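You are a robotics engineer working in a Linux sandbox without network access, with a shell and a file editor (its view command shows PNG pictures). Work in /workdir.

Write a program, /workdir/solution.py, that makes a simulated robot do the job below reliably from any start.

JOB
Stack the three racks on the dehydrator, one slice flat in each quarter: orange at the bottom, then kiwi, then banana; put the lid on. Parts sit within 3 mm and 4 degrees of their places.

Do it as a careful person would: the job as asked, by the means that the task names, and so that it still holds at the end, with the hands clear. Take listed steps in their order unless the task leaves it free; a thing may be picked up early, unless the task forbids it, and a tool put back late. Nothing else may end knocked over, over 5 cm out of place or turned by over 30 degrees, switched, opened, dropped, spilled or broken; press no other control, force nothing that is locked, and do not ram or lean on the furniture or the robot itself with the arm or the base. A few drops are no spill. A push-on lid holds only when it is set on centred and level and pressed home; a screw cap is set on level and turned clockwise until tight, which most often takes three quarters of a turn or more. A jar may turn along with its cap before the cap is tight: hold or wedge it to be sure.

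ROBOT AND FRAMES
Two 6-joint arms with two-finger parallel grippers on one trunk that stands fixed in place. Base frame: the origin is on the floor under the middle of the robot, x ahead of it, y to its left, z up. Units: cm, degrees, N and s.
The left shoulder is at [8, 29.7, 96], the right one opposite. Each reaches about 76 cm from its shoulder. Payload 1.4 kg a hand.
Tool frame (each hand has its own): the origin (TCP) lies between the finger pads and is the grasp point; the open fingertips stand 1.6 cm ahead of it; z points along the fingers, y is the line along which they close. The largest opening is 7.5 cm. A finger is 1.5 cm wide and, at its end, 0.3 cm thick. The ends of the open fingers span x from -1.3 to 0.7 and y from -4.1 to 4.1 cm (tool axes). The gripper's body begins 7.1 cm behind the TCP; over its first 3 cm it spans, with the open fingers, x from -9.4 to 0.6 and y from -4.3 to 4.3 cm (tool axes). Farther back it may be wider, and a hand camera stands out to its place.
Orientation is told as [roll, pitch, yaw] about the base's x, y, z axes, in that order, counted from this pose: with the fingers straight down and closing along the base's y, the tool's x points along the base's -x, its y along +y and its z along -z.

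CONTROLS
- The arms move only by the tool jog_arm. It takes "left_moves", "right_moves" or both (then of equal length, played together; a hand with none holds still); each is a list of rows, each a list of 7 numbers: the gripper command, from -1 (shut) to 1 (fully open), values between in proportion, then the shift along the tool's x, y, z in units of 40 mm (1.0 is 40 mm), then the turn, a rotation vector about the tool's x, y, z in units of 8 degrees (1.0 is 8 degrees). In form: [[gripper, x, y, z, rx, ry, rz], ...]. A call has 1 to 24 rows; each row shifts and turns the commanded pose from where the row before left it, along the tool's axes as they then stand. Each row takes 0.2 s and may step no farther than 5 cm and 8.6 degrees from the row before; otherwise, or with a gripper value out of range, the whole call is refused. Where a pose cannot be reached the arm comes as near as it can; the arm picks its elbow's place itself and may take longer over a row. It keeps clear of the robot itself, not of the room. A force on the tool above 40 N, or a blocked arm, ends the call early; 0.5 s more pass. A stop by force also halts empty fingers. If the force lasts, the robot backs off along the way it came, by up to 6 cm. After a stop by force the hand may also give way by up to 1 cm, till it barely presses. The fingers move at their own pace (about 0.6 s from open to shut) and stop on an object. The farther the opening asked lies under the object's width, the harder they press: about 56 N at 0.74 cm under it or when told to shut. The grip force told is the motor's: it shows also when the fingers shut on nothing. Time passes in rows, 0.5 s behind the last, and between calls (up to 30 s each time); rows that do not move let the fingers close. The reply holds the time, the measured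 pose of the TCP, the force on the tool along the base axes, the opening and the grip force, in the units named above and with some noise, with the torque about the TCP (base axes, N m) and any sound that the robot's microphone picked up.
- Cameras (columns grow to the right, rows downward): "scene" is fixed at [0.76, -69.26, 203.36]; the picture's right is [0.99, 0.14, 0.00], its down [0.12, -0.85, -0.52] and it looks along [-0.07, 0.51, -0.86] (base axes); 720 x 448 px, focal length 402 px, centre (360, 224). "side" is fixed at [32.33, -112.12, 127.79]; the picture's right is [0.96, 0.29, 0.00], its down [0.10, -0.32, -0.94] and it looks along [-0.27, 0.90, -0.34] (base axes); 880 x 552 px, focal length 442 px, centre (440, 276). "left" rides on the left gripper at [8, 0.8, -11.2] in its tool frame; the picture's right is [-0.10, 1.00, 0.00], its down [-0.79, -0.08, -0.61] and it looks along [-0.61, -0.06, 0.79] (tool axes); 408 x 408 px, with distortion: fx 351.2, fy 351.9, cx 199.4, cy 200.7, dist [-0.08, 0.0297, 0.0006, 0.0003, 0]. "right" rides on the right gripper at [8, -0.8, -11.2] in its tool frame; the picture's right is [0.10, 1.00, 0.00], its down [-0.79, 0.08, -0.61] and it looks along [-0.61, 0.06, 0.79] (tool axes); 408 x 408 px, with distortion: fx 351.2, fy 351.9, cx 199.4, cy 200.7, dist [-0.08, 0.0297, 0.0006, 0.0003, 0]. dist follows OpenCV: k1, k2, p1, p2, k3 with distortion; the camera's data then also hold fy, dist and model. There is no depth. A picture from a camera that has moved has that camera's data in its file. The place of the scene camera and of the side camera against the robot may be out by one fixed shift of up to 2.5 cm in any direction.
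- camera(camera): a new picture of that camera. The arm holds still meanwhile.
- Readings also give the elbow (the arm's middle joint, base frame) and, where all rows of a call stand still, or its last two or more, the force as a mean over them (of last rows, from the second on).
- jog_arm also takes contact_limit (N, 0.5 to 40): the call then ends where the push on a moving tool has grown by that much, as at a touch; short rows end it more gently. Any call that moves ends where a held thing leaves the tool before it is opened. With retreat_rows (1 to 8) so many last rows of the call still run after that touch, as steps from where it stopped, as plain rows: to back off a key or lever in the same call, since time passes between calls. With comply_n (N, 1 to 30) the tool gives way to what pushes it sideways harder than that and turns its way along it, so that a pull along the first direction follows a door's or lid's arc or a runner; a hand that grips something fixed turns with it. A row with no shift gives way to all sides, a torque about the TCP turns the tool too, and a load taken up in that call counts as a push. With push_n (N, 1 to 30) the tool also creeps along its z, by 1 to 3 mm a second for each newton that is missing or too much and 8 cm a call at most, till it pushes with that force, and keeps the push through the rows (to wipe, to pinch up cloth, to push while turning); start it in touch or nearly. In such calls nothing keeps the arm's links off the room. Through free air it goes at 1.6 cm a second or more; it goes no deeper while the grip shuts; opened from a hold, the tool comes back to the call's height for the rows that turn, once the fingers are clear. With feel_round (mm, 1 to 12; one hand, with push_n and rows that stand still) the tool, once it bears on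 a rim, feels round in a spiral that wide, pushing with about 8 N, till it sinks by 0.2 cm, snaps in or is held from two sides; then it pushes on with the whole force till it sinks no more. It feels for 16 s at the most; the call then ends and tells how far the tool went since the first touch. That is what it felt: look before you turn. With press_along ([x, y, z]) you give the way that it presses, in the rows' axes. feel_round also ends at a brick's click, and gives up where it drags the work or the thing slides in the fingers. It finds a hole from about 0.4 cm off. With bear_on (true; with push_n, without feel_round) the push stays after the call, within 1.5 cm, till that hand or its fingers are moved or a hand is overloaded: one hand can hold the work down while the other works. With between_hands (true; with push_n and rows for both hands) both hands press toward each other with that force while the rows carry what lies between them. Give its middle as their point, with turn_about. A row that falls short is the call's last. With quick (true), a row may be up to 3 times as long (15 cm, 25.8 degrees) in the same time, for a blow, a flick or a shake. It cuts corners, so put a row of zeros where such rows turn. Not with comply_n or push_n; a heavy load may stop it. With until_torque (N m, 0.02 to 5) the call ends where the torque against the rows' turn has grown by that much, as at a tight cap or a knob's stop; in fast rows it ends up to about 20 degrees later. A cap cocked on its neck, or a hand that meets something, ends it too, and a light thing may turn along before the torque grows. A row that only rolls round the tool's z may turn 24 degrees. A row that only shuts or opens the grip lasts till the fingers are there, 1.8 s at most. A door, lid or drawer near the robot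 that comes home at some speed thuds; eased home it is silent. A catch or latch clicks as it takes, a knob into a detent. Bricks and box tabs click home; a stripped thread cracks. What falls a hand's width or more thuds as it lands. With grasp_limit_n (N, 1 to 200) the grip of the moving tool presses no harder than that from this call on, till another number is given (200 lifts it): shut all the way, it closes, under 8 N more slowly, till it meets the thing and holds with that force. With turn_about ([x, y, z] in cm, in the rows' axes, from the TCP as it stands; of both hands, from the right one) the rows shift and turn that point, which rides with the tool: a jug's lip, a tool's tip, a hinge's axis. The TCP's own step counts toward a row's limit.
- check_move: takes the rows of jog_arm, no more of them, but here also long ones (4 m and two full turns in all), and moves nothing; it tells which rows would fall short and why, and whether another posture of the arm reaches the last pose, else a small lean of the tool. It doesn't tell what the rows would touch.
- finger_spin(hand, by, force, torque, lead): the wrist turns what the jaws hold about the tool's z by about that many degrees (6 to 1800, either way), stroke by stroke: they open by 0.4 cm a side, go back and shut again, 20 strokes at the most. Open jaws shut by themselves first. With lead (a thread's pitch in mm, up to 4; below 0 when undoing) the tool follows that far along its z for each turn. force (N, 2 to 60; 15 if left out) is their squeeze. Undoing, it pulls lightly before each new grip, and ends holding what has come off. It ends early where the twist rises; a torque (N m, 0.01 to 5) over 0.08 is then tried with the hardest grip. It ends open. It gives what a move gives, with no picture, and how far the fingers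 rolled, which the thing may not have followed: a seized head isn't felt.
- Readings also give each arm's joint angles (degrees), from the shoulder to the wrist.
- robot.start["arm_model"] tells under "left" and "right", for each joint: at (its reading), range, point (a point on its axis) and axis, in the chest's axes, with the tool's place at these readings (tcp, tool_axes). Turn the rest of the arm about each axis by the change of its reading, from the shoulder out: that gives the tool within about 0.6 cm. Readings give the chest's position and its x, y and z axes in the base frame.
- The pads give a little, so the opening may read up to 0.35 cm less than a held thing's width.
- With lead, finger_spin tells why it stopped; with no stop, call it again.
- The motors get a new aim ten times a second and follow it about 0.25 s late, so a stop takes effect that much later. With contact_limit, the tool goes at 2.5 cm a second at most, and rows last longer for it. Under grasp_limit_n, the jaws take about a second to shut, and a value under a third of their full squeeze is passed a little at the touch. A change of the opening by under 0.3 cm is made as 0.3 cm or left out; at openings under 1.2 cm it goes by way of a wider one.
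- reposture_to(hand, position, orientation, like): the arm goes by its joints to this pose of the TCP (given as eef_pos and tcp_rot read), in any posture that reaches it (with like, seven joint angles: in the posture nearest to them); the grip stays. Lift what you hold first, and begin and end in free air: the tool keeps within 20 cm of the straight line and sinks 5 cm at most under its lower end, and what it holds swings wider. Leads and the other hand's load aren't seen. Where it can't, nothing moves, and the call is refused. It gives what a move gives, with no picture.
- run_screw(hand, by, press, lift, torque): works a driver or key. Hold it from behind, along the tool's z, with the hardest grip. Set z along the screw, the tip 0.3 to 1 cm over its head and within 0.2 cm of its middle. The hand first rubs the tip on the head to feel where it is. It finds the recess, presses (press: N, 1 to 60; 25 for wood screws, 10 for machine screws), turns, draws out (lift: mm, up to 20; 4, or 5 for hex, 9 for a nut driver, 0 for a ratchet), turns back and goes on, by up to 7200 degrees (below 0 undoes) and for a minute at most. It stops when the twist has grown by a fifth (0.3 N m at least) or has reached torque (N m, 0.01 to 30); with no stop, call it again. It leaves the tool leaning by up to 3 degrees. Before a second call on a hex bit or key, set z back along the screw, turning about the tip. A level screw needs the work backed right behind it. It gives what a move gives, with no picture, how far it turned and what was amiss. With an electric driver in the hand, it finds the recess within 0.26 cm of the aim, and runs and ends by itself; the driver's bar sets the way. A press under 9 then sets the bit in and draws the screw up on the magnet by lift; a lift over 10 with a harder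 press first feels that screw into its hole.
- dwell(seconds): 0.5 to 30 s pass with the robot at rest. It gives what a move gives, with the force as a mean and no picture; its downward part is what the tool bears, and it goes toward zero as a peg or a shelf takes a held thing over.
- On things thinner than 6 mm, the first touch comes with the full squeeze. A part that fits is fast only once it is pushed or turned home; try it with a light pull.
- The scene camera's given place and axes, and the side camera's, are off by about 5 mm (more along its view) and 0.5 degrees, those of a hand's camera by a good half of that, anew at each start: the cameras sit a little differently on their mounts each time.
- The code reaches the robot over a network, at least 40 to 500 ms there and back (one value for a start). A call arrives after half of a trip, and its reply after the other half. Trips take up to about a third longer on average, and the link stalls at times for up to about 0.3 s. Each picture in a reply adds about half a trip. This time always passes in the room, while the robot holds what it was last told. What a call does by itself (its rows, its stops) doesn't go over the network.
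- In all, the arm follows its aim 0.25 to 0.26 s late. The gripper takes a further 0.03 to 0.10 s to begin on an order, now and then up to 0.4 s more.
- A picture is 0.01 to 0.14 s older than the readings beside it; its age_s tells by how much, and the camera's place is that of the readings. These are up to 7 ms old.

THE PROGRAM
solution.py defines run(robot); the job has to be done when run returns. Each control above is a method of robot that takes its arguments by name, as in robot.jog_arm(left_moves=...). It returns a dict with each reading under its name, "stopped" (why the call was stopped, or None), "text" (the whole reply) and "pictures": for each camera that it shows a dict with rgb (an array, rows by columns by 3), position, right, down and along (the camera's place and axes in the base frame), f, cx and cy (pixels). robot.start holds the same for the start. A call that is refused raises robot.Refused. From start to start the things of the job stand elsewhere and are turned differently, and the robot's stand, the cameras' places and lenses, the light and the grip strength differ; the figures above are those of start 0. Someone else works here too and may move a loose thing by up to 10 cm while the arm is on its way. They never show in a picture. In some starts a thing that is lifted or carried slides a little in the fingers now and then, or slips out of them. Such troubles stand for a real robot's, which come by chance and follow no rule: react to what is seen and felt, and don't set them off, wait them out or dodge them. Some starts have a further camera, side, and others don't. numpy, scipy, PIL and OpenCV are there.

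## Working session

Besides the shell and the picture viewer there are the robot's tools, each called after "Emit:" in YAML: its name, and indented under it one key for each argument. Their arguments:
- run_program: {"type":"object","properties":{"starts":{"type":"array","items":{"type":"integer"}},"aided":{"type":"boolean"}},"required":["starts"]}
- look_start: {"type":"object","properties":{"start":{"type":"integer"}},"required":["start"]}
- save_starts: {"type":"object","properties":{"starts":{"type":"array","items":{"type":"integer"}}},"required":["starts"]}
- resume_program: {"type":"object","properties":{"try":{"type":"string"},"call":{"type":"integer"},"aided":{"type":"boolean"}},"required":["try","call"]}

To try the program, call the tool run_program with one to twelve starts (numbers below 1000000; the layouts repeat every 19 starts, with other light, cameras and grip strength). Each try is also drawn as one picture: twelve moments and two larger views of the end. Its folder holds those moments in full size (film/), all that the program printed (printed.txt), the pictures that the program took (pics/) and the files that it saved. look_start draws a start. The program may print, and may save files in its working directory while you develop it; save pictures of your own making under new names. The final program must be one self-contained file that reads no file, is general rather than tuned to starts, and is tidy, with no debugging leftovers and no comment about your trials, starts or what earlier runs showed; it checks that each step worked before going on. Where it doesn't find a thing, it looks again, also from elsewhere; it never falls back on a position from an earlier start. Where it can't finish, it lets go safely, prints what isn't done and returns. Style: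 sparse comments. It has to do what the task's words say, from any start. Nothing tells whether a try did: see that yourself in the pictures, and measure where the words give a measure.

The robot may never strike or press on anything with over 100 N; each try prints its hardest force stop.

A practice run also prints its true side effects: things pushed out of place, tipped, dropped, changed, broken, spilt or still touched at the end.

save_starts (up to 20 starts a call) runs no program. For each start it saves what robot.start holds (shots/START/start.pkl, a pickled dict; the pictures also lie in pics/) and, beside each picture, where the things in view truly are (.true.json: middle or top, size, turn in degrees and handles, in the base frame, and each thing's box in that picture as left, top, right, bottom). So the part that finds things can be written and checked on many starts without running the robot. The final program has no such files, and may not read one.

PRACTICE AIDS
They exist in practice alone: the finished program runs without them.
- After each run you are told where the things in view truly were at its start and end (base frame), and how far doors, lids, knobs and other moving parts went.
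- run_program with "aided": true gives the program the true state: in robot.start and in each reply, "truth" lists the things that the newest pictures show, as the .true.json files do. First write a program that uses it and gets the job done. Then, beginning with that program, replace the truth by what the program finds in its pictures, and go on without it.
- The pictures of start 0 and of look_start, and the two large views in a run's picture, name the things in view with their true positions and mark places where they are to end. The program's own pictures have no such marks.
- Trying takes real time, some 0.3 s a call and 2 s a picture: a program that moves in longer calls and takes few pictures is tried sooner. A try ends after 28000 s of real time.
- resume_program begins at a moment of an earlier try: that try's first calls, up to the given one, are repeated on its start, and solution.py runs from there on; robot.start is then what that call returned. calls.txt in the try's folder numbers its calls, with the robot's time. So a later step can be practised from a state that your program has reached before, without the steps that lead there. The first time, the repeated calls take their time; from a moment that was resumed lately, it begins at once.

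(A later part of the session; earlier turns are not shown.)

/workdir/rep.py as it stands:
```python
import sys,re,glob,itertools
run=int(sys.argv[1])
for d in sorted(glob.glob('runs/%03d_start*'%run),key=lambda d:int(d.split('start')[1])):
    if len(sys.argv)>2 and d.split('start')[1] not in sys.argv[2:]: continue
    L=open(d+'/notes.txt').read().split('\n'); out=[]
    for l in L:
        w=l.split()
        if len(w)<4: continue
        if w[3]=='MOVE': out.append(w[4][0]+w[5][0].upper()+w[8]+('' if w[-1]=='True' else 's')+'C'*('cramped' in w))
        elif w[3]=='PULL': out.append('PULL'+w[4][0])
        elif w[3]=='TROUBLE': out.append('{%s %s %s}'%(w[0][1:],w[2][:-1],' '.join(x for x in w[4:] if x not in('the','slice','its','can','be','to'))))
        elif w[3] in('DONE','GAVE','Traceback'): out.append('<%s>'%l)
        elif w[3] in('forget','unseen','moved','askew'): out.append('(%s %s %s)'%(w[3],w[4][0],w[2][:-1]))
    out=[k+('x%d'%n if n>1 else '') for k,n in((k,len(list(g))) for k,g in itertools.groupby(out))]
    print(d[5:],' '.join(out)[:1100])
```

Emit:
run_program:
  starts: [20,21,25,27,29,30,31,33,37,41,47,51]
  aided: true

```text
start 20: the program ran to its end; ended at 1049 s after 617 calls; force stops 0; side effects: none; picture: runs/029_start20/film.png
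truly, at the start (base frame, cm): dehydrator base middle [50.6, 27.7, 78.2], turned -89.0 degrees; drying rack middle [48.6, 51.5, 76.0], turned -94.0 degrees; orange slice middle [56.1, 9.2, 75.0], turned 87.0 degrees; orange slice middle [55.8, 1.8, 75.0], turned 137.0 degrees; orange slice middle [55.4, -5.6, 75.0], turned -173.0 degrees; orange slice middle [55.0, -13.0, 75.0], turned -123.0 degrees; drying rack middle [72.8, 58.5, 76.0], turned -177.0 degrees; kiwi slice middle [49.1, 9.6, 75.0], turned 87.0 degrees; kiwi slice middle [48.8, 2.2, 75.0], turned 137.0 degrees; kiwi slice middle [48.4, -5.2, 75.0], turned -173.0 degrees; kiwi slice middle [48.0, -12.6, 75.0], turned -123.0 degrees; drying rack middle [49.1, 74.2, 76.0], turned -15.0 degrees; banana slice middle [43.2, 9.9, 75.1], turned 87.0 degrees; banana slice middle [42.8, 2.5, 75.1], turned 137.0 degrees; banana slice middle [42.4, -4.9, 75.1], turned -173.0 degrees; banana slice middle [42.0, -12.3, 75.1], turned -123.0 degrees
truly, at the end (base frame, cm): dehydrator base middle [50.6, 27.7, 78.2], turned -89.0 degrees; drying rack middle [50.7, 27.7, 83.8], turned -90.0 degrees; orange slice middle [46.3, 32.2, 82.7], turned -160.0 degrees; orange slice middle [55.2, 23.3, 82.7], turned -171.0 degrees; orange slice middle [55.0, 32.2, 82.7], turned -38.0 degrees; drying rack middle [50.7, 27.8, 90.4], turned -179.0 degrees; kiwi slice middle [46.3, 32.1, 86.0], turned 83.0 degrees; kiwi slice middle [55.1, 23.3, 86.0], turned 123.0 degrees; kiwi slice middle [46.3, 23.4, 86.0], turned -142.0 degrees; kiwi slice middle [55.0, 32.1, 86.0], turned -33.0 degrees; drying rack middle [50.7, 27.7, 87.1], turned -90.0 degrees; banana slice middle [55.1, 32.1, 89.4], turned 118.0 degrees; banana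 slice middle [46.3, 23.3, 89.4], turned 168.0 degrees; banana slice middle [46.2, 32.1, 89.4], turned -127.0 degrees; banana slice middle [55.2, 23.4, 89.4], turned -84.0 degrees; dehydrator lid middle [50.6, 27.8, 93.6], turned 91.0 degrees

start 21: the program ran to its end; ended at 950 s after 521 calls; force stops 0; side effects: none; picture: runs/029_start21/film.png
truly, at the start (base frame, cm): dehydrator base middle [38.4, 40.6, 78.2], turned -48.0 degrees; drying rack middle [21.3, 57.2, 76.0], turned -62.0 degrees; orange slice middle [50.5, 27.2, 75.0], turned 122.0 degrees; orange slice middle [54.4, 20.9, 75.0], turned 172.0 degrees; orange slice middle [58.3, 14.6, 75.0], turned -138.0 degrees; orange slice middle [62.1, 8.3, 75.0], turned -88.0 degrees; drying rack middle [40.4, 68.1, 76.0], turned 39.0 degrees; kiwi slice middle [44.6, 23.5, 75.0], turned 122.0 degrees; kiwi slice middle [48.4, 17.2, 75.0], turned 172.0 degrees; kiwi slice middle [52.3, 10.9, 75.0], turned -138.0 degrees; kiwi slice middle [56.2, 4.6, 75.0], turned -88.0 degrees; drying rack middle [10.2, 79.5, 76.0], turned 106.0 degrees; banana slice middle [39.4, 20.4, 75.1], turned 122.0 degrees; banana slice middle [43.3, 14.1, 75.1], turned 172.0 degrees; banana slice middle [47.2, 7.8, 75.1], turned -138.0 degrees; banana slice middle [51.1, 1.5, 75.1], turned -88.0 degrees
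truly, at the end (base frame, cm): dehydrator base middle [38.4, 40.6, 78.2], turned -48.0 degrees; drying rack middle [38.4, 40.6, 87.1], turned -138.0 degrees; orange slice middle [38.8, 46.6, 82.7], turned -91.0 degrees; orange slice middle [38.2, 34.5, 82.7], turned -117.0 degrees; orange slice middle [44.7, 40.3, 82.7], turned -72.0 degrees; drying rack middle [38.4, 40.6, 90.4], turned -48.0 degrees; kiwi slice middle [38.2, 34.4, 86.0], turned -147.0 degrees; kiwi slice middle [32.4, 40.9, 86.0], turned -171.0 degrees; kiwi slice middle [38.8, 46.8, 86.0], turned -32.0 degrees; kiwi slice middle [44.8, 40.3, 86.0], turned -46.0 degrees; drying rack middle [38.5, 40.6, 83.8], turned 42.0 degrees; banana slice middle [32.2, 40.9, 89.4], turned 164.0 degrees; banana slice middle [44.6, 40.4, 89.4], turned -141.0 degrees; banana slice middle [38.6, 46.7, 89.4], turned -99.0 degrees; banana slice middle [38.1, 34.5, 89.4], turned -50.0 degrees; dehydrator lid middle [38.4, 40.6, 93.6], turned -138.0 degrees

start 25: the program ran to its end; ended at 1239 s after 631 calls; force stops 0; side effects: none; picture: runs/029_start25/film.png
truly, at the start (base frame, cm): dehydrator base middle [53.6, 19.1, 78.2], turned -82.0 degrees; drying rack middle [47.8, 40.6, 76.0], turned -86.0 degrees; orange slice middle [57.2, 1.4, 75.0], turned 92.0 degrees; orange slice middle [57.5, -6.0, 75.0], turned 142.0 degrees; orange slice middle [57.7, -13.3, 75.0], turned -168.0 degrees; orange slice middle [58.0, -20.7, 75.0], turned -118.0 degrees; drying rack middle [72.1, 43.9, 76.0], turned 17.0 degrees; kiwi slice middle [50.2, 1.2, 75.0], turned 92.0 degrees; kiwi slice middle [50.5, -6.2, 75.0], turned 142.0 degrees; kiwi slice middle [50.7, -13.6, 75.0], turned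 -168.0 degrees; kiwi slice middle [51.0, -21.0, 75.0], turned -118.0 degrees; drying rack middle [46.9, 62.8, 76.0], turned -101.0 degrees; banana slice middle [44.2, 1.0, 75.1], turned 92.0 degrees; banana slice middle [44.5, -6.4, 75.1], turned 142.0 degrees; banana slice middle [44.7, -13.8, 75.1], turned -168.0 degrees; banana slice middle [45.0, -21.2, 75.1], turned -118.0 degrees
truly, at the end (base frame, cm): dehydrator base middle [53.6, 19.1, 78.2], turned -82.0 degrees; drying rack middle [53.7, 19.1, 87.1], turned -172.0 degrees; orange slice middle [58.5, 15.3, 82.7], turned 135.0 degrees; orange slice middle [50.0, 14.1, 82.7], turned -158.0 degrees; orange slice middle [48.8, 22.8, 82.7], turned -88.0 degrees; drying rack middle [53.6, 19.0, 90.4], turned 8.0 degrees; kiwi slice middle [48.7, 22.8, 86.0], turned 149.0 degrees; kiwi slice middle [49.9, 14.2, 86.0], turned 169.0 degrees; kiwi slice middle [58.5, 15.4, 86.0], turned -145.0 degrees; kiwi slice middle [57.5, 24.0, 86.0], turned -75.0 degrees; drying rack middle [53.7, 19.1, 83.8], turned -172.0 degrees; banana slice middle [48.7, 22.8, 89.4], turned 129.0 degrees; banana slice middle [49.8, 14.2, 89.4], turned 165.0 degrees; banana slice middle [57.4, 24.0, 89.4], turned -121.0 degrees; banana slice middle [58.6, 15.3, 89.4], turned -86.0 degrees; dehydrator lid middle [53.6, 19.1, 93.6], turned -82.0 degrees

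start 27: the program ran to its end; ended at 727 s after 446 calls; force stops 0; side effects: none; picture: runs/029_start27/film.png
truly, at the start (base frame, cm): dehydrator base middle [40.3, 38.2, 78.2], turned -96.0 degrees; drying rack middle [42.1, 60.9, 76.0], turned -106.0 degrees; orange slice middle [47.8, 19.5, 75.0], turned 83.0 degrees; orange slice middle [46.9, 12.2, 75.0], turned 133.0 degrees; orange slice middle [46.0, 4.9, 75.0], turned -177.0 degrees; orange slice middle [45.1, -2.5, 75.0], turned -127.0 degrees; drying rack middle [64.8, 57.6, 76.0], turned -105.0 degrees; kiwi slice middle [40.8, 20.4, 75.0], turned 83.0 degrees; kiwi slice middle [39.9, 13.1, 75.0], turned 133.0 degrees; kiwi slice middle [39.0, 5.7, 75.0], turned -177.0 degrees; kiwi slice middle [38.1, -1.6, 75.0], turned -127.0 degrees; drying rack middle [52.8, 88.7, 76.0], turned 146.0 degrees; banana slice middle [34.9, 21.1, 75.1], turned 83.0 degrees; banana slice middle [34.0, 13.8, 75.1], turned 133.0 degrees; banana slice middle [31.2, 8.8, 75.1], turned -100.0 degrees; banana slice middle [32.2, -0.9, 75.1], turned -127.0 degrees
truly, at the end (base frame, cm): dehydrator base middle [40.3, 38.2, 78.2], turned -96.0 degrees; drying rack middle [40.4, 38.3, 83.8], turned -97.0 degrees; orange slice middle [35.4, 34.4, 82.7], turned -168.0 degrees; orange slice middle [36.6, 43.2, 82.7], turned -123.0 degrees; orange slice middle [45.2, 42.1, 82.7], turned -48.0 degrees; drying rack middle [40.5, 38.3, 87.1], turned -97.0 degrees; kiwi slice middle [35.5, 34.4, 86.0], turned 167.0 degrees; kiwi slice middle [36.5, 43.2, 86.0], turned 178.0 degrees; kiwi slice middle [45.2, 42.3, 86.0], turned -103.0 degrees; kiwi slice middle [44.4, 33.3, 86.0], turned -129.0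 degrees; drying rack middle [40.3, 38.2, 90.4], turned 83.0 degrees; banana slice middle [35.6, 34.4, 89.4], turned 102.0 degrees; banana slice middle [45.1, 42.1, 89.4], turned 177.0 degrees; banana slice middle [36.5, 43.1, 89.4], turned -65.0 degrees; banana slice middle [44.2, 33.4, 89.4], turned -73.0 degrees; dehydrator lid middle [40.4, 38.3, 93.6], turned -96.0 degrees

start 29: the program ran to its end; ended at 1116 s after 643 calls; force stops 0; side effects: none; picture: runs/029_start29/film.png
truly, at the start (base frame, cm): dehydrator base middle [55.4, 7.8, 78.2], turned -81.0 degrees; drying rack middle [49.2, 34.2, 76.0], turned -96.0 degrees; orange slice middle [55.2, -9.3, 75.0], turned 87.0 degrees; orange slice middle [54.8, -16.6, 75.0], turned 137.0 degrees; orange slice middle [54.4, -24.0, 75.0], turned -173.0 degrees; orange slice middle [54.0, -31.4, 75.0], turned -123.0 degrees; drying rack middle [72.2, 32.1, 76.0], turned -88.0 degrees; kiwi slice middle [48.3, -8.9, 75.0], turned 87.0 degrees; kiwi slice middle [47.8, -16.2, 75.0], turned 137.0 degrees; kiwi slice middle [47.4, -23.6, 75.0], turned -173.0 degrees; kiwi slice middle [47.0, -31.0, 75.0], turned -123.0 degrees; drying rack middle [52.2, 58.2, 76.0], turned -134.0 degrees; banana slice middle [42.3, -8.5, 75.1], turned 87.0 degrees; banana slice middle [39.6, -17.8, 75.1], turned 58.0 degrees; banana slice middle [41.4, -23.3, 75.1], turned -173.0 degrees; banana slice middle [40.5, -28.5, 75.1], turned -97.0 degrees
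truly, at the end (base frame, cm): dehydrator base middle [55.4, 7.8, 78.2], turned -81.0 degrees; drying rack middle [55.5, 7.8, 83.8], turned -171.0 degrees; orange slice middle [60.4, 4.2, 82.7], turned 58.0 degrees; orange slice middle [50.5, 11.5, 82.7], turned 142.0 degrees; orange slice middle [51.8, 2.8, 82.7], turned 156.0 degrees; orange slice middle [59.2, 12.7, 82.7], turned -85.0 degrees; drying rack middle [55.5, 7.7, 90.4], turned -81.0 degrees; kiwi slice middle [59.2, 12.7, 86.0], turned 126.0 degrees; kiwi slice middle [60.5, 4.1, 86.0], turned 161.0 degrees; kiwi slice middle [50.4, 11.3, 86.0], turned -155.0 degrees; kiwi slice middle [51.9, 2.7, 86.0], turned -95.0 degrees; drying rack middle [55.5, 7.7, 87.1], turned -171.0 degrees; banana slice middle [50.5, 11.5, 89.4], turned 147.0 degrees; banana slice middle [59.2, 12.7, 89.4], turned 133.0 degrees; banana slice middle [60.3, 4.1, 89.4], turned -169.0 degrees; banana slice middle [51.7, 2.7, 89.4], turned -88.0 degrees

start 30: the program ran to its end; ended at 699 s after 376 calls; force stops 0; side effects: none; picture: runs/029_start30/film.png
truly, at the start (base frame, cm): dehydrator base middle [35.7, 37.0, 78.2], turned -103.0 degrees; drying rack middle [35.6, 61.0, 76.0], turned -93.0 degrees; orange slice middle [39.1, 20.3, 75.0], turned 83.0 degrees; orange slice middle [38.2, 12.9, 75.0], turned 133.0 degrees; orange slice middle [37.3, 5.6, 75.0], turned -177.0 degrees; orange slice middle [36.4, -1.8, 75.0], turned -127.0 degrees; drying rack middle [59.7, 62.8, 76.0], turned -81.0 degrees; kiwi slice middle [32.1, 21.1, 75.0], turned 83.0 degrees; kiwi slice middle [31.2, 13.8, 75.0], turned 133.0 degrees; kiwi slice middle [30.3, 6.4, 75.0], turned -177.0 degrees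; kiwi slice middle [29.4, -0.9, 75.0], turned -127.0 degrees; drying rack middle [39.6, 82.0, 76.0], turned -4.0 degrees; banana slice middle [24.5, 20.7, 75.1], turned -177.0 degrees; banana slice middle [25.3, 14.5, 75.1], turned 133.0 degrees; banana slice middle [24.4, 7.2, 75.1], turned -177.0 degrees; banana slice middle [23.5, -0.2, 75.1], turned -127.0 degrees
truly, at the end (base frame, cm): dehydrator base middle [35.7, 37.0, 78.2], turned -103.0 degrees; drying rack middle [35.7, 37.0, 83.8], turned -103.0 degrees; orange slice middle [40.9, 40.3, 82.7], turned -165.0 degrees; orange slice middle [39.0, 31.7, 82.7], turned 166.0 degrees; orange slice middle [32.4, 42.3, 82.7], turned -50.0 degrees; drying rack middle [35.8, 37.0, 90.4], turned -103.0 degrees; kiwi slice middle [30.6, 33.7, 86.0], turned 150.0 degrees; kiwi slice middle [32.5, 42.2, 86.0], turned -155.0 degrees; kiwi slice middle [41.0, 40.3, 86.0], turned -94.0 degrees; kiwi slice middle [39.1, 31.7, 86.0], turned -125.0 degrees; drying rack middle [35.7, 37.0, 87.1], turned -13.0 degrees; banana slice middle [24.5, 20.7, 75.1], turned -177.0 degrees; banana slice middle [25.3, 14.5, 75.1], turned 133.0 degrees; banana slice middle [24.4, 7.2, 75.1], turned -177.0 degrees; banana slice middle [23.5, -0.2, 75.1], turned -127.0 degrees; dehydrator lid middle [55.1, 6.5, 75.9], turned -108.0 degrees
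gave up there is no room for the left hand

start 31: the program ran to its end; ended at 1206 s after 700 calls; force stops 0; side effects: none; picture: runs/029_start31/film.png
truly, at the start (base frame, cm): dehydrator base middle [56.8, 2.7, 78.2], turned -93.0 degrees; drying rack middle [55.1, 24.4, 76.0], turned -89.0 degrees; orange slice middle [57.9, -15.3, 75.0], turned 89.0 degrees; orange slice middle [57.8, -22.7, 75.0], turned 139.0 degrees; orange slice middle [57.6, -30.1, 75.0], turned -171.0 degrees; orange slice middle [57.5, -37.5, 75.0], turned -121.0 degrees; drying rack middle [77.0, 26.1, 76.0], turned -97.0 degrees; kiwi slice middle [50.9, -15.1, 75.0], turned 89.0 degrees; kiwi slice middle [50.8, -22.5, 75.0], turned 139.0 degrees; kiwi slice middle [50.6, -29.9, 75.0], turned -171.0 degrees; kiwi slice middle [50.5, -37.3, 75.0], turned -121.0 degrees; drying rack middle [56.1, 48.6, 76.0], turned 91.0 degrees; banana slice middle [42.7, -17.5, 75.1], turned -107.0 degrees; banana slice middle [42.6, -23.7, 75.1], turned 151.0 degrees; banana slice middle [44.6, -29.8, 75.1], turned -171.0 degrees; banana slice middle [44.5, -37.2, 75.1], turned -121.0 degrees
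truly, at the end (base frame, cm): dehydrator base middle [48.1, 1.9, 78.2], turned -93.0 degrees; drying rack middle [48.1, 1.9, 83.8], turned -92.0 degrees; orange slice middle [52.6, 6.1, 82.7], turned 78.0 degrees; orange slice middle [44.0, 6.5, 82.7], turned 137.0 degrees; orange slice middle [43.5, -2.3, 82.7], turned -55.0 degrees; orange slice middle [52.3, -2.6, 82.7], turned -33.0 degrees; drying rack middle [48.0, 1.8, 90.4], turned -92.0 degrees; kiwi slice middle [52.5, 6.0, 86.0], turned 87.0 degrees; kiwi slice middle [52.3, -2.7, 86.0], turned -164.0 degrees; kiwi slice middle [43.9, 6.4, 86.0], turned -152.0 degrees; kiwi slice middle [43.6, -2.4, 86.0], turned -29.0 degrees; drying rack middle [48.1, 1.9, 87.1], turned -2.0 degrees; banana slice middle [43.8, 6.2, 89.4], turned -90.0 degrees; banana slice middle [52.5, 5.9, 89.4], turned -167.0 degrees; banana slice middle [52.0, -2.8, 89.4], turned -173.0 degrees; banana slice middle [43.4, -2.6, 89.4], turned -81.0 degrees

start 33: the program ran to its end; ended at 1038 s after 622 calls; force stops 0; side effects: none; picture: runs/029_start33/film.png
truly, at the start (base frame, cm): dehydrator base middle [55.0, 11.9, 78.2], turned 1.0 degrees; drying rack middle [50.8, 35.0, 76.0], turned -98.0 degrees; orange slice middle [55.0, -5.7, 75.0], turned 81.0 degrees; orange slice middle [53.9, -13.0, 75.0], turned 131.0 degrees; orange slice middle [52.7, -20.3, 75.0], turned -179.0 degrees; orange slice middle [51.6, -27.6, 75.0], turned -129.0 degrees; drying rack middle [74.9, 34.9, 76.0], turned 81.0 degrees; kiwi slice middle [48.1, -4.6, 75.0], turned 81.0 degrees; kiwi slice middle [46.9, -11.9, 75.0], turned 131.0 degrees; kiwi slice middle [45.8, -19.2, 75.0], turned -179.0 degrees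; kiwi slice middle [44.7, -26.6, 75.0], turned -129.0 degrees; drying rack middle [56.1, 54.7, 76.0], turned -99.0 degrees; banana slice middle [42.1, -3.7, 75.1], turned 81.0 degrees; banana slice middle [41.0, -11.0, 75.1], turned 131.0 degrees; banana slice middle [39.9, -18.3, 75.1], turned -179.0 degrees; banana slice middle [38.8, -25.7, 75.1], turned -129.0 degrees
truly, at the end (base frame, cm): dehydrator base middle [55.0, 11.9, 78.2], turned 1.0 degrees; drying rack middle [55.0, 11.8, 87.1], turned -179.0 degrees; orange slice middle [59.3, 16.2, 82.7], turned 136.0 degrees; orange slice middle [59.5, 7.6, 82.7], turned 127.0 degrees; orange slice middle [50.7, 7.6, 82.7], turned 162.0 degrees; orange slice middle [50.5, 16.3, 82.7], turned -70.0 degrees; drying rack middle [55.1, 11.8, 90.4], turned 1.0 degrees; kiwi slice middle [50.6, 16.2, 86.0], turned 148.0 degrees; kiwi slice middle [59.3, 16.3, 86.0], turned -163.0 degrees; kiwi slice middle [59.5, 7.5, 86.0], turned -154.0 degrees; kiwi slice middle [50.7, 7.3, 86.0], turned -112.0 degrees; drying rack middle [55.1, 11.9, 83.8], turned -179.0 degrees; banana slice middle [50.7, 16.2, 89.4], turned 118.0 degrees; banana slice middle [50.8, 7.5, 89.4], turned 157.0 degrees; banana slice middle [59.4, 16.4, 89.4], turned -114.0 degrees; banana slice middle [59.5, 7.5, 89.4], turned -103.0 degrees

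start 37: the program ran to its end; ended at 1076 s after 625 calls; force stops 0; side effects: none; picture: runs/029_start37/film.png
truly, at the start (base frame, cm): dehydrator base middle [53.6, 16.9, 78.2], turned -93.0 degrees; drying rack middle [52.0, 42.2, 76.0], turned -86.0 degrees; orange slice middle [58.5, 1.6, 75.0], turned 87.0 degrees; orange slice middle [58.1, -5.7, 75.0], turned 137.0 degrees; orange slice middle [57.6, -13.1, 75.0], turned -173.0 degrees; orange slice middle [57.2, -20.5, 75.0], turned -123.0 degrees; drying rack middle [73.9, 40.2, 76.0], turned 175.0 degrees; kiwi slice middle [51.5, 2.1, 75.0], turned 87.0 degrees; kiwi slice middle [51.1, -5.3, 75.0], turned 137.0 degrees; kiwi slice middle [50.6, -12.7, 75.0], turned -173.0 degrees; kiwi slice middle [50.2, -20.1, 75.0], turned -123.0 degrees; drying rack middle [52.4, 64.5, 76.0], turned 176.0 degrees; banana slice middle [45.5, 2.4, 75.1], turned 87.0 degrees; banana slice middle [45.1, -5.0, 75.1], turned 137.0 degrees; banana slice middle [44.7, -12.4, 75.1], turned -173.0 degrees; banana slice middle [44.2, -19.7, 75.1], turned -123.0 degrees
truly, at the end (base frame, cm): dehydrator base middle [53.6, 16.9, 78.2], turned -93.0 degrees; drying rack middle [53.7, 16.8, 83.8], turned 177.0 degrees; orange slice middle [58.2, 21.0, 82.7], turned 133.0 degrees; orange slice middle [57.7, 12.3, 82.7], turned 127.0 degrees; orange slice middle [49.1, 12.8, 82.7], turned 131.0 degrees; orange slice middle [49.6, 21.4, 82.7], turned -128.0 degrees; drying rack middle [53.6, 16.9, 90.4], turned 87.0 degrees; kiwi slice middle [57.7, 12.4, 86.0], turned 49.0 degrees; kiwi slice middle [49.0, 12.9, 86.0], turned 153.0 degrees; kiwi slice middle [58.2, 21.1, 86.0], turned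 -111.0 degrees; kiwi slice middle [49.5, 21.5, 86.0], turned -94.0 degrees; drying rack middle [53.6, 16.9, 87.1], turned 87.0 degrees; banana slice middle [49.5, 21.6, 89.4], turned 133.0 degrees; banana slice middle [48.9, 12.9, 89.4], turned 153.0 degrees; banana slice middle [58.2, 21.1, 89.4], turned -140.0 degrees; banana slice middle [57.8, 12.3, 89.4], turned -92.0 degrees

start 41: the program ran to its end; ended at 1406 s after 693 calls; force stops 0; side effects: none; picture: runs/029_start41/film.png
truly, at the start (base frame, cm): dehydrator base middle [55.7, 9.7, 78.2], turned 179.0 degrees; drying rack middle [48.6, 34.1, 76.0], turned -99.0 degrees; orange slice middle [56.1, -8.2, 75.0], turned 90.0 degrees; orange slice middle [56.1, -15.6, 75.0], turned 140.0 degrees; orange slice middle [56.1, -23.0, 75.0], turned -170.0 degrees; orange slice middle [56.1, -30.4, 75.0], turned -120.0 degrees; drying rack middle [72.0, 34.9, 76.0], turned 167.0 degrees; kiwi slice middle [49.1, -8.2, 75.0], turned 90.0 degrees; kiwi slice middle [49.1, -15.6, 75.0], turned 140.0 degrees; kiwi slice middle [49.1, -23.0, 75.0], turned -170.0 degrees; kiwi slice middle [49.1, -30.4, 75.0], turned -120.0 degrees; drying rack middle [53.5, 60.7, 76.0], turned 144.0 degrees; banana slice middle [43.1, -8.2, 75.1], turned 90.0 degrees; banana slice middle [43.1, -15.6, 75.1], turned 140.0 degrees; banana slice middle [43.1, -23.0, 75.1], turned -170.0 degrees; banana slice middle [41.0, -31.9, 75.1], turned 151.0 degrees
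truly, at the end (base frame, cm): dehydrator base middle [55.7, 9.7, 78.2], turned 179.0 degrees; drying rack middle [55.7, 9.5, 87.1], turned 179.0 degrees; orange slice middle [60.1, 5.0, 82.7], turned 32.0 degrees; orange slice middle [51.5, 14.2, 82.7], turned 143.0 degrees; orange slice middle [51.2, 5.4, 82.7], turned 149.0 degrees; orange slice middle [60.4, 13.9, 82.7], turned -17.0 degrees; drying rack middle [55.7, 9.6, 90.4], turned 179.0 degrees; kiwi slice middle [51.5, 14.0, 86.0], turned 149.0 degrees; kiwi slice middle [59.9, 5.1, 86.0], turned 164.0 degrees; kiwi slice middle [51.2, 5.3, 86.0], turned -142.0 degrees; kiwi slice middle [60.2, 13.8, 86.0], turned 6.0 degrees; drying rack middle [55.8, 9.6, 83.8], turned 89.0 degrees; banana slice middle [51.6, 14.1, 89.4], turned 121.0 degrees; banana slice middle [60.2, 13.9, 89.4], turned 178.0 degrees; banana slice middle [60.1, 5.1, 89.4], turned -147.0 degrees; banana slice middle [51.1, 5.3, 89.4], turned -133.0 degrees

start 47: the program ran to its end; ended at 861 s after 486 calls; force stops 0; side effects: none; picture: runs/029_start47/film.png
truly, at the start (base frame, cm): dehydrator base middle [40.5, 39.8, 78.2], turned -90.0 degrees; drying rack middle [43.2, 60.3, 76.0], turned -98.0 degrees; orange slice middle [46.3, 20.5, 75.0], turned 79.0 degrees; orange slice middle [44.9, 13.2, 75.0], turned 129.0 degrees; orange slice middle [43.6, 5.9, 75.0], turned 179.0 degrees; orange slice middle [42.2, -1.3, 75.0], turned -131.0 degrees; drying rack middle [64.8, 63.0, 76.0], turned -98.0 degrees; kiwi slice middle [39.4, 21.8, 75.0], turned 79.0 degrees; kiwi slice middle [38.1, 14.5, 75.0], turned 129.0 degrees; kiwi slice middle [36.7, 7.2, 75.0], turned 179.0 degrees; kiwi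 slice middle [35.3, -0.1, 75.0], turned -131.0 degrees; drying rack middle [45.1, 81.2, 76.0], turned -99.0 degrees; banana slice middle [33.5, 22.9, 75.1], turned 79.0 degrees; banana slice middle [32.2, 15.6, 75.1], turned 129.0 degrees; banana slice middle [30.8, 8.3, 75.1], turned 179.0 degrees; banana slice middle [29.4, 1.0, 75.1], turned -131.0 degrees
truly, at the end (base frame, cm): dehydrator base middle [40.5, 39.8, 78.2], turned -90.0 degrees; drying rack middle [40.5, 39.8, 83.8], turned -90.0 degrees; orange slice middle [44.9, 44.2, 82.7], turned -147.0 degrees; orange slice middle [36.1, 35.4, 82.7], turned -86.0 degrees; orange slice middle [36.1, 44.2, 82.7], turned -61.0 degrees; drying rack middle [40.6, 39.8, 90.4], turned -90.0 degrees; kiwi slice middle [45.0, 44.0, 86.0], turned 79.0 degrees; kiwi slice middle [36.2, 35.3, 86.0], turned -161.0 degrees; kiwi slice middle [36.2, 44.2, 86.0], turned -121.0 degrees; kiwi slice middle [45.1, 35.4, 86.0], turned -121.0 degrees; drying rack middle [40.6, 39.8, 87.1], turned -90.0 degrees; banana slice middle [45.0, 35.4, 89.4], turned 94.0 degrees; banana slice middle [44.8, 44.1, 89.4], turned 178.0 degrees; banana slice middle [36.1, 35.3, 89.4], turned -131.0 degrees; banana slice middle [36.1, 44.2, 89.4], turned -66.0 degrees; dehydrator lid middle [40.6, 39.8, 93.6], turned 180.0 degrees

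start 51: the program ran to its end; ended at 771 s after 484 calls; force stops 0; side effects: none; picture: runs/029_start51/film.png
truly, at the start (base frame, cm): dehydrator base middle [40.8, 37.3, 78.2], turned -99.0 degrees; drying rack middle [41.1, 58.1, 76.0], turned -92.0 degrees; orange slice middle [46.7, 19.7, 75.0], turned 85.0 degrees; orange slice middle [46.1, 12.3, 75.0], turned 135.0 degrees; orange slice middle [45.4, 4.9, 75.0], turned -175.0 degrees; orange slice middle [46.2, -3.7, 75.0], turned -155.0 degrees; drying rack middle [63.2, 63.5, 76.0], turned -99.0 degrees; kiwi slice middle [39.8, 20.3, 75.0], turned 85.0 degrees; kiwi slice middle [39.1, 12.9, 75.0], turned 135.0 degrees; kiwi slice middle [38.5, 5.5, 75.0], turned -175.0 degrees; kiwi slice middle [37.8, -1.8, 75.0], turned -125.0 degrees; drying rack middle [43.6, 78.7, 76.0], turned -94.0 degrees; banana slice middle [33.8, 20.8, 75.1], turned 85.0 degrees; banana slice middle [33.1, 13.4, 75.1], turned 135.0 degrees; banana slice middle [32.5, 6.1, 75.1], turned -175.0 degrees; banana slice middle [31.9, -1.3, 75.1], turned -125.0 degrees
truly, at the end (base frame, cm): dehydrator base middle [36.3, 36.1, 78.2], turned -100.0 degrees; drying rack middle [36.3, 36.0, 83.8], turned -100.0 degrees; orange slice middle [31.3, 32.6, 82.7], turned 180.0 degrees; orange slice middle [32.8, 41.1, 82.7], turned -175.0 degrees; orange slice middle [39.9, 30.9, 82.7], turned 159.0 degrees; orange slice middle [41.4, 39.5, 82.7], turned -71.0 degrees; drying rack middle [36.5, 36.1, 90.4], turned -101.0 degrees; kiwi slice middle [31.3, 32.5, 86.0], turned 156.0 degrees; kiwi slice middle [40.0, 30.7, 86.0], turned 124.0 degrees; kiwi slice middle [32.8, 41.1, 86.0], turned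 -131.0 degrees; kiwi slice middle [41.5, 39.6, 86.0], turned -36.0 degrees; drying rack middle [36.4, 36.1, 87.1], turned -101.0 degrees; banana slice middle [31.2, 32.5, 89.4], turned 109.0 degrees; banana slice middle [39.8, 31.0, 89.4], turned 164.0 degrees; banana slice middle [41.5, 39.6, 89.4], turned -126.0 degrees; banana slice middle [32.9, 41.2, 89.4], turned -71.0 degrees
```

```bash
cd /workdir && python3 rep.py 29 2>&1 | cut -c1-600 | tail -40; python3 fin.py 29 2>&1 | cut -c1-250 | tail -30
```

```text
029_start20 rL12 oL32 oL24 oL36 oL44sC oL28 oL24 oL0 (moved r p55) oL28 oL0 rL28 kL24x2 kL4 kL28 PULLr rL24 bL12x2 bL20 bL24 PULLl lR48s lL16 <[616 1045 p133] DONE>
029_start21 rL12 oL28x2 oL0 oL24 rL4 kL4 kL28 kL24 kL0 rL12 bL12x3 bL16 (forget b p100) bL12 lL56s lL12 <[520 947 p117] DONE>
029_start25 rL20 oL36 oR40s oL36 oR32s oL32 oR32s oL32x2 rL20 kL28 kL20 kL36 kR20s kL28 PULLr rL28 bL20 bL12 bL28 bL36 PULLl lR56s lL28 <[630 1233 p133] DONE>
029_start27 rL12 oL0 oL28 oL24 oL28 rL36 kL24 kL28 kL24 kL0 PULLr rL28 bL12x4 lL32 <[445 724 p101] DONE>
029_start29 rL24 (moved r p26) {64 p26 rack lies elsewhere} rL24 oR28 oR36 oR44s oL36 oR44s oL24 rL28 kL36 kR32 kR36 kL28 rL40 bL24 bR32 bL40 bL32 {493 p100 banana slipped out} bR16s bL32 bL36 lR52s lL36 <[641 1109 p130] DONE>
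029_start30 rL12 oL28x2 oL20 oL0 oL28 rL32 kL24 kL12 kL24 kL0 rL32 bL8 {375 p84 there is no room for left hand} bL8 {375 p84 there is no room for left hand} bL8 {375 p84 there is no room for left hand} bL8 {375 p84 there is no room for left hand} bL8 {375 p84 there is no room for left hand} bL8 {375 p84 there is no room for left hand} bL8 {375 p84 there is no room for left hand} bL8 {375 p84 there is no room for left hand} bL8 {375 p84 there is no room for left hand} <[375 666 p84] GAVE UP there is no room for the left hand>
029_start31 (moved d p1) (moved d p2) rL20 oR24 oR36 oR24x2 oL20 oR36 rL24 kR12 kR28x2 kR36 PULLr rL28 bR16 bR28 bR32 bR12s bL32 bL24 PULLl lR56s lR28 <[698 1198 p142] DONE>
029_start33 rL24 oL36 oR36 oR28s oL36 oR16s oL32 rL24 kL32 kL16 kL36 kR12s kL28 PULLr rL28 bL24 bL16 bL32 bL36 lR52s lL32 <[621 1032 p120] DONE>
029_start37 rL16 oL32 oR40s oL36 oR32s oL32 oR32s oL32 rL28 kL28 kL32 kL28 kR20s kL24 PULLr rL28 bL16 bL28 bL8 bL32 bL28 lR56s lL28 <[624 1071 p127] DONE>
029_start41 rL28 oR36 oR40 oR48s (unseen a p41) oL36 {169 p43 left hand met something} oL32 oR44s oL36 rL28 kL24 kL36 kR28 kR12s kL32 rL40 bL20 bL32 bL36 bR40 (forget b p102) (unseen b p104) {494 p107 banana lies elsewhere} bR20sC bL28 bL20x3 lR52s lL36 <[691 1398 p147] DONE>
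029_start47 rL12 oL28 oL0 oL24 oL28 rL40 kL0 kL28 kL24 kL28 PULLr rL28 bL12x4 lL36 <[485 858 p103] DONE>
029_start51 (moved d p1) rL12 oL28 oL0 oL20 oL28 rL32 kL24 kL28x2 kL0 kL28 rL40 bL12x3 bL8 lL40 <[483 769 p106] DONE>
20 R83.8(0,1,-1d,t0) o0.8/1.6 o1.2/2.5 o1.2/1.7 o1.4/1.1 | R87.1(0,1,-1d,t0) k0.3/1.8 k0.3/1.1 k0.8/1.6 k0.8/1.1 | R90.4(-1,1,0d,t0) b1.8/2.0 b1.1/0.6 b0.4/1.1 b1.1/1.4
21 R83.8(1,1,0d,t0) o0.8/1.1 o1.9/2.0 o0.9/1.5 o0.3/1.2 | R87.1(0,0,0d,t0) k1.2/1.2 k1.9/1.9 k0.8/0.8 k2.2/2.2 | R90.4(0,0,0d,t0) b0.3/0.3 b1.2/1.2 b1.5/1.5 b0.9/0.9
25 R83.8(0,1,0d,t0) o1.4/0.5 o1.6/0.9 o0.6/1.4 o0.5/1.5 | R87.1(0,1,0d,t0) k0.6/0.5 k0.9/0.5 k1.5/0.5 k0.9/1.8 | R90.4(1,-0,0d,t0) b0.9/0.5 b1.6/0.9 b0.9/0.9 b0.6/0.9
27 R83.8(-1,1,-1d,t0) o0.2/0.1 o1.5/1.3 o0.2/2.7 o0.8/0.9 | R87.1(-1,2,-1d,t0) k1.5/1.0 k1.9/2.1 k2.6/2.2 k1.5/2.2 | R90.4(0,0,-1d,t0) b1.8/1.5 b1.2/0.1 b0.2/1.3 b1.2/0.1
29 R83.8(0,1,0d,t0) o1.2/0.4 o0.6/1.3 o0.6/0.4 o1.3/1.9 | R87.1(1,1,0d,t0) k0.6/1.9 k0.4/1.1 k1.0/1.4 k0.4/1.7 | R90.4(1,1,0d,t0) b1.6/1.3 b0.6/1.9 b2.2/1.3 b1.6/1.1
30 R83.8(0,0,0d,t0) o0.5/0.5 o0.6/0.6 o0.5/0.5 o0.5/0.5 | R87.1(0,0,0d,t0) k1.5/1.5 k1.0/1.0 k0.5/0.5 k1.3/1.3 | R90.4(-0,1,0d,t0)
31 R83.8(0,0,1d,t0) o0.4/1.2 o1.4/0.4 o0.7/0.6 o0.4/1.2 | R87.1(0,0,1d,t0) k1.8/2.1 k0.7/0.6 k0.4/1.2 k0.8/1.9 | R90.4(1,-1,1d,t0) b1.3/3.4 b1.3/2.5 b2.4/2.6 b1.9/3.7
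33 R83.8(1,-0,0d,t0) o1.9/1.6 o0.6/0.4 o1.8/1.6 o1.7/1.1 | R87.1(-0,-1,0d,t0) k1.1/0.6 k0.4/0.6 k0.4/1.1 k0.4/1.4 | R90.4(1,-1,0d,t0) b1.1/1.6 b1.6/1.2 b1.4/1.1 b0.6/1.1
37 R83.8(1,1,0d,t0) o1.2/0.4 o1.8/0.4 o1.4/1.1 o0.4/1.8 | R87.1(0,0,0d,t0) k1.1/1.1 k1.4/1.4 k0.6/0.6 k0.4/0.4 | R90.4(0,0,0d,t0) b1.1/1.1 b1.7/1.7 b0.6/0.6 b0.6/0.6
41 R83.8(-1,1,0d,t0) o1.4/2.6 o1.4/1.1 o1.8/0.4 o1.4/2.7 | R87.1(-0,2,0d,t0) k1.1/1.9 k1.2/1.8 k1.1/1.1 k0.4/2.1 | R90.4(-0,1,0d,t0) b2.1/2.1 b0.4/1.1 b1.1/1.7 b1.4/1.7
47 R83.8(0,0,0d,t0) o1.2/1.2 o0.3/0.3 o0.3/0.3 o0.3/0.3 | R87.1(0,1,0d,t0) k1.8/2.2 k1.2/1.4 k0.3/0.8 k1.2/2.2 | R90.4(0,1,0d,t0) b0.3/1.2 b2.0/1.1 b1.7/1.2 b1.2/0.3
51 R83.8(1,0,0d,t0) o1.7/0.9 o0.6/0.9 o0.5/1.3 o0.6/1.6 | R87.1(-0,1,-1d,t0) k1.4/0.9 k3.0/3.6 k1.9/0.9 k0.5/1.4 | R90.4(-0,2,-1d,t0) b2.1/0.5 b1.7/0.6 b1.4/1.4 b1.4/1.6
```

```bash
cd /workdir && tail -40 runs/029_start30/notes.txt | cut -c1-200; cat src/room.py
```

```text
[348 622 p79] ck
[350 625 p80] FINAL [ 0.31 -0.43] [0.53 0.42] [-0.39  0.13] [ 0.28 -0.02]
[350 625 p80] MOVE rack left 5.84 lean 32 [59.93 62.03 74.53] to [35.64 36.62 88.93]  True
[352 631 p81] seen rack [ 0.6  1.7  1.8  0.2 -0.3  0.2] err[ 2. -5.  3.] t0
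[358 641 p81] at grasp [0.5 0.1 0.6 0.2 0.1 0.1] lag [ 2.   2.2  0.2 -0.   0.6  0.3] F [-1.7, -1.2, 1.3]
[363 651 p82] load 0.98 524 [-1.  -0.3  2.2  0.5 -0.4  0.4] err[-1. -4.  2.] t0 27.30
[369 659 p82] lower [-0.9  0.2 -1.   0.3  0.2 -0.1] 0.13 F [-0.5, -0.7, -0.5]
[370 660 p82] lower [-0.5  0.8 -0.2  0.3 -0.   0.2] 0.05 F [0.2, -1.3, 2.2]
[371 660 p83] load 0.98 526 [-0.1 -0.   0.   0.   0.1  0. ] err[-2. -3.  1.] t0 27.70
[371 660 p83] sits [0.08 0.01 0.05] [0.06 0.03 0.04 0.06] T[35.8, 37.0, 90.4] 77 t0 T[35.7, 37.0, 78.2] 77 t0
[373 663 p83] ck
[375 666 p84] sits [ 0.01 -0.08  0.02] [0.01 0.04 0.04 0.  ] T[35.8, 37.0, 90.4] 77 t0 T[35.7, 37.0, 78.2] 77 t0
[375 666 p84] ck
[375 666 p84] MOVE banana left 7.74 lean 8 [22.99 -0.6  75.94] to [38.86 31.34 90.24]  True
[375 666 p84] TROUBLE there is no room for the left hand
[375 666 p84] ck
[375 666 p84] MOVE banana left 7.74 lean 8 [22.99 -0.6  75.94] to [38.86 31.34 90.24]  True
[375 666 p84] TROUBLE there is no room for the left hand
[375 666 p84] ck
[375 666 p84] MOVE banana left 7.74 lean 8 [22.99 -0.6  75.94] to [38.86 31.34 90.24]  True
[375 666 p84] TROUBLE there is no room for the left hand
[375 666 p84] ck
[375 666 p84] MOVE banana left 7.74 lean 8 [22.99 -0.6  75.94] to [38.86 31.34 90.24]  True
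[375 666 p84] TROUBLE there is no room for the left hand
[375 666 p84] ck
[375 666 p84] MOVE banana left 7.74 lean 8 [22.99 -0.6  75.94] to [38.86 31.34 90.24]  True
[375 666 p84] TROUBLE there is no room for the left hand
[375 666 p84] ck
[375 666 p84] MOVE banana left 7.74 lean 8 [22.99 -0.6  75.94] to [38.86 31.34 90.24]  True
[375 666 p84] TROUBLE there is no room for the left hand
[375 666 p84] ck
[375 666 p84] MOVE banana left 7.74 lean 8 [22.99 -0.6  75.94] to [38.86 31.34 90.24]  True
[375 666 p84] TROUBLE there is no room for the left hand
[375 666 p84] ck
[375 666 p84] MOVE banana left 7.74 lean 8 [22.99 -0.6  75.94] to [38.86 31.34 90.24]  True
[375 666 p84] TROUBLE there is no room for the left hand
[375 666 p84] ck
[375 666 p84] MOVE banana left 7.74 lean 8 [22.99 -0.6  75.94] to [38.86 31.34 90.24]  True
[375 666 p84] TROUBLE there is no room for the left hand
[375 666 p84] GAVE UP there is no room for the left hand


# ---------------------------------------------------------------- keeping clear of things

RUN_IN = 6.0
PAD = np.array([0.1, 0.0, 1.25])
FINGER_SECTIONS = np.array([[1.6, -0.42, 0.3], [-0.95, -2.2, 0.74], [-4.1, -4.8, 2.1], [-6.15, -9.4, 2.4]])
HAND = np.array([[8.7, 0, -12.1, 1.9], *[[x, 0, -12.1, 0.8] for x in (0, 1.5, 3, 4.5, 6)],
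                 *[[x, y, -7.7, 1.6] for x in (-1, -4.4, -7.8) for y in np.linspace(-3.8, 3.8, 5)],
                 *[[-4.4, 0, z, 3.8] for z in (-11, -14)], [-4.4, 0, -16.6, 5.0]])


def fingers(gap):
    depths = np.array([1.6, 1.2, 0.8, 0.3, -0.3, -0.95, -1.6, -2.2, -2.8, -3.4, -4.1, -4.8, -5.5, -6.15])
    back, thick = (np.interp(-depths, -FINGER_SECTIONS[:, 0], FINGER_SECTIONS[:, k]) for k in (1, 2))
    return np.vstack([np.column_stack([x + 0 * depths, side * (gap / 2 + y + 0 * depths), depths])
                      for x in (0.65, back) for y in (0, thick) for side in (-1, 1)])


def grasp_pose(point, yaw, lean):
    """The pads round an upright line, with the lowest corner of the fingers level with a point on it."""
    tool = tool_pose((0, 0, 0), yaw, lean)
    lowest = apply(tool, FINGER_BACK[:2])[:, 2].min()
    return shifted(tool, point - np.array([*apply(tool, PAD)[:2], lowest]))


def backed(tool, by):
    return tool @ pose(None, [0, 0, -by])


def shell(kind):
    """Points on the underside of a part, in its own axes."""
    if isinstance(kind, Fruit):
        return circle(kind.radius, -kind.origin, 12)
    return square_grid(np.linspace(-1, 1, 9), -kind.origin) * [*(Tray.half if kind is Tray else (HALF, HALF)), 1]


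class Room:
    """The table, all that stands on it and the plate that bears the arms, as upright solids."""

    STAND = [0, 0, 89, 1, 0, 16.5, 45, 0, False]

    def __init__(self, places, table):
        self.table = table
        rows = [[*apply(place.frame, [x, y, top]), *place.frame[:2, 0], half_x, half_y, radius, floor]
                for place in places for x, y, half_x, half_y, radius, top, floor in place.kind.solids]
        self.solids = np.array([[0, 0, table, 1, 0, 500, 500, 0, True], self.STAND, *rows], float)

    def distances(self, points):
        x, y, top, cos, sin, half_x, half_y, radius, _ = self.solids.T
        dx, dy = points[:, :1] - x, points[:, 1:2] - y
        u, v = abs(dx * cos + dy * sin) - half_x, abs(dy * cos - dx * sin) - half_y
        aside = np.hypot(np.maximum(u, 0), np.maximum(v, 0)) + np.minimum(np.maximum(u, v), 0) - radius
        above = points[:, 2:] - top
        return np.hypot(np.maximum(aside, 0), np.maximum(above, 0)) + np.minimum(np.maximum(aside, above), 0)

    def elbow_room(self, points):
        """How far each point is from anything but the table."""
        return self.distances(points)[:, 1:].min(axis=1)

    def hides(self, eye, point, margin=0.3):
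        """Whether something tall stands between a camera and a point."""
        distances = self.distances(np.linspace(point + 0.5 * UP, eye, 40))
        return bool((distances[:, self.solids[:, 2] > point[2] + 1.5] < margin).any())

    def clearance(self, arm, tool, gap=None):
        """The least distance from a hand, its forearm and its load to anything; with a gap, for the empty hand."""
        near = np.vstack([fingers(arm.gap), arm.load]) if gap is None else fingers(gap)
        links = arm.kin.frames(arm.kin.inverse(tool)[0])
        forearm = np.linspace(apply(links[2], arm.kin.points[3]), apply(links[2], arm.kin.points[2]), 6)
        balls = np.vstack([apply(tool, HAND[:, :3]), forearm])
        radii = np.concatenate([HAND[:, 3], np.full(6, 5.0)])
        return min((self.distances(apply(tool, near)) + self.solids[:, -1]).min(),
                   (self.distances(balls).min(axis=1) - radii).min())

    def way_in(self, arm, grasp, gap):
        """The least clearance of an empty hand that runs in to a grasp along its fingers."""
        return min(self.clearance(arm, backed(grasp, by), gap) for by in np.linspace(0, RUN_IN, 4))

    def route(self, arm, goal):
        """Poses that lead up, round the shoulder and down to a goal, no higher than need be."""
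        start, foot = arm.tool, arm.kin.foot * [1, 1, 0]
        ends = [self.clearance(arm, end) - 0.2 for end in (start, goal)]
        if ends[1] < -0.2:
            raise Trouble(f"there is no room for the {arm.hand} hand")
        reach = min(0.3, arm.margin(start) - 0.2, arm.margin(goal) - 0.2)

        def drawn_in(tool, veer=0):
            for _ in range(25):
                if arm.margin(tool) >= reach:
                    break
                tool = shifted(tool, turn(heading(tool[:3, 3] - foot) + veer) @ [-0.7, 0, 0])
            return tool

        def climb(end, height):
            rise = max(height - end[2, 3], 0)
            straight = [shifted(end, UP * by) for by in np.linspace(0, rise, math.ceil(rise / 2) + 1)]
            if all(arm.margin(tool) >= reach for tool in straight):
                return straight
            return max(([drawn_in(tool, veer) for tool in straight] for veer in (0, 45, -45)),
                       key=lambda tools: round(min(2, *(self.clearance(arm, tool) for tool in tools)), 1))

        def arc(a, b):
            swivels = [heading(end[:3, 3] - foot) for end in (a, b)]
            a, b = (pose(turn(-swivel)) @ shifted(end, -foot) for end, swivel in zip((a, b), swivels))
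            sweep = wrap(swivels[1] - swivels[0])
            far, angle = distance(a, b)
            count = math.ceil(max(math.hypot(far, math.radians(sweep) * max(a[0, 3], b[0, 3])) / 2.8, (angle + abs(sweep)) / 6.5, 1))
            return [drawn_in(pose(turn(swivels[0] + sweep * share), foot) @ between(a, b, share))
                    for share in np.arange(1, count + 1) / count]

        for wanted, height in itertools.product((2.0, 1.0, 0.4), self.table + np.arange(0, 40, 2.0)):
            if 0 < height - self.table and height <= min(start[2, 3], goal[2, 3]):
                continue
            up, down = climb(start, height), climb(goal, height)[::-1]
            legs = up[1:], arc(up[-1], down[0]), down[1:]
            needs = np.minimum([ends[0], max(max(ends) + 1.5, 1), ends[1]], wanted) - np.array([0.3, 0, 0.3]) * (wanted < 1)
            if all(self.clearance(arm, tool) >= need and arm.margin(tool) >= reach - 0.3
                   for leg, need in zip(legs, needs) for tool in leg):
                return [tool for leg in legs for tool in leg]
        raise Trouble(f"the {arm.hand} arm has no free way")

    def viewpoints(self, arm, point, away, turned=0.0, slant=0.0):
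        """Free poses from which the hand's camera has a point that far off, the steepest first."""
        ray = arm.mount[:3, :3] @ rot([math.radians(10), 0, 0]) @ UP
        radial, found = heading(point - arm.kin.foot), []
        for lean, yaw, roll in itertools.product(range(-15, 60, 5), (0, -15, 15, -30, 30), (0, -90, 90)):
            tool = tool_pose((0, 0, 0), radial + turned + yaw, lean) @ pose(turn(roll))
            flat = math.degrees(math.acos(-tool[2, :3] @ ray))
            cost = abs(flat - 28 - slant) + 3 * max(flat - 55, 0) + 0.4 * abs(yaw) + 0.3 * abs(roll)
            found += [(cost + 60 * abs(stretch - 1), shifted(tool, point - apply(tool, arm.mount[:3, 3] + stretch * away * ray)))
                      for stretch in (1.0, 0.85, 1.2, 1.45)]
        for _, tool in sorted(found, key=lambda entry: entry[0]):
            if arm.margin(tool) > 1 and self.clearance(arm, tool) > 2.5:
                yield tool
```

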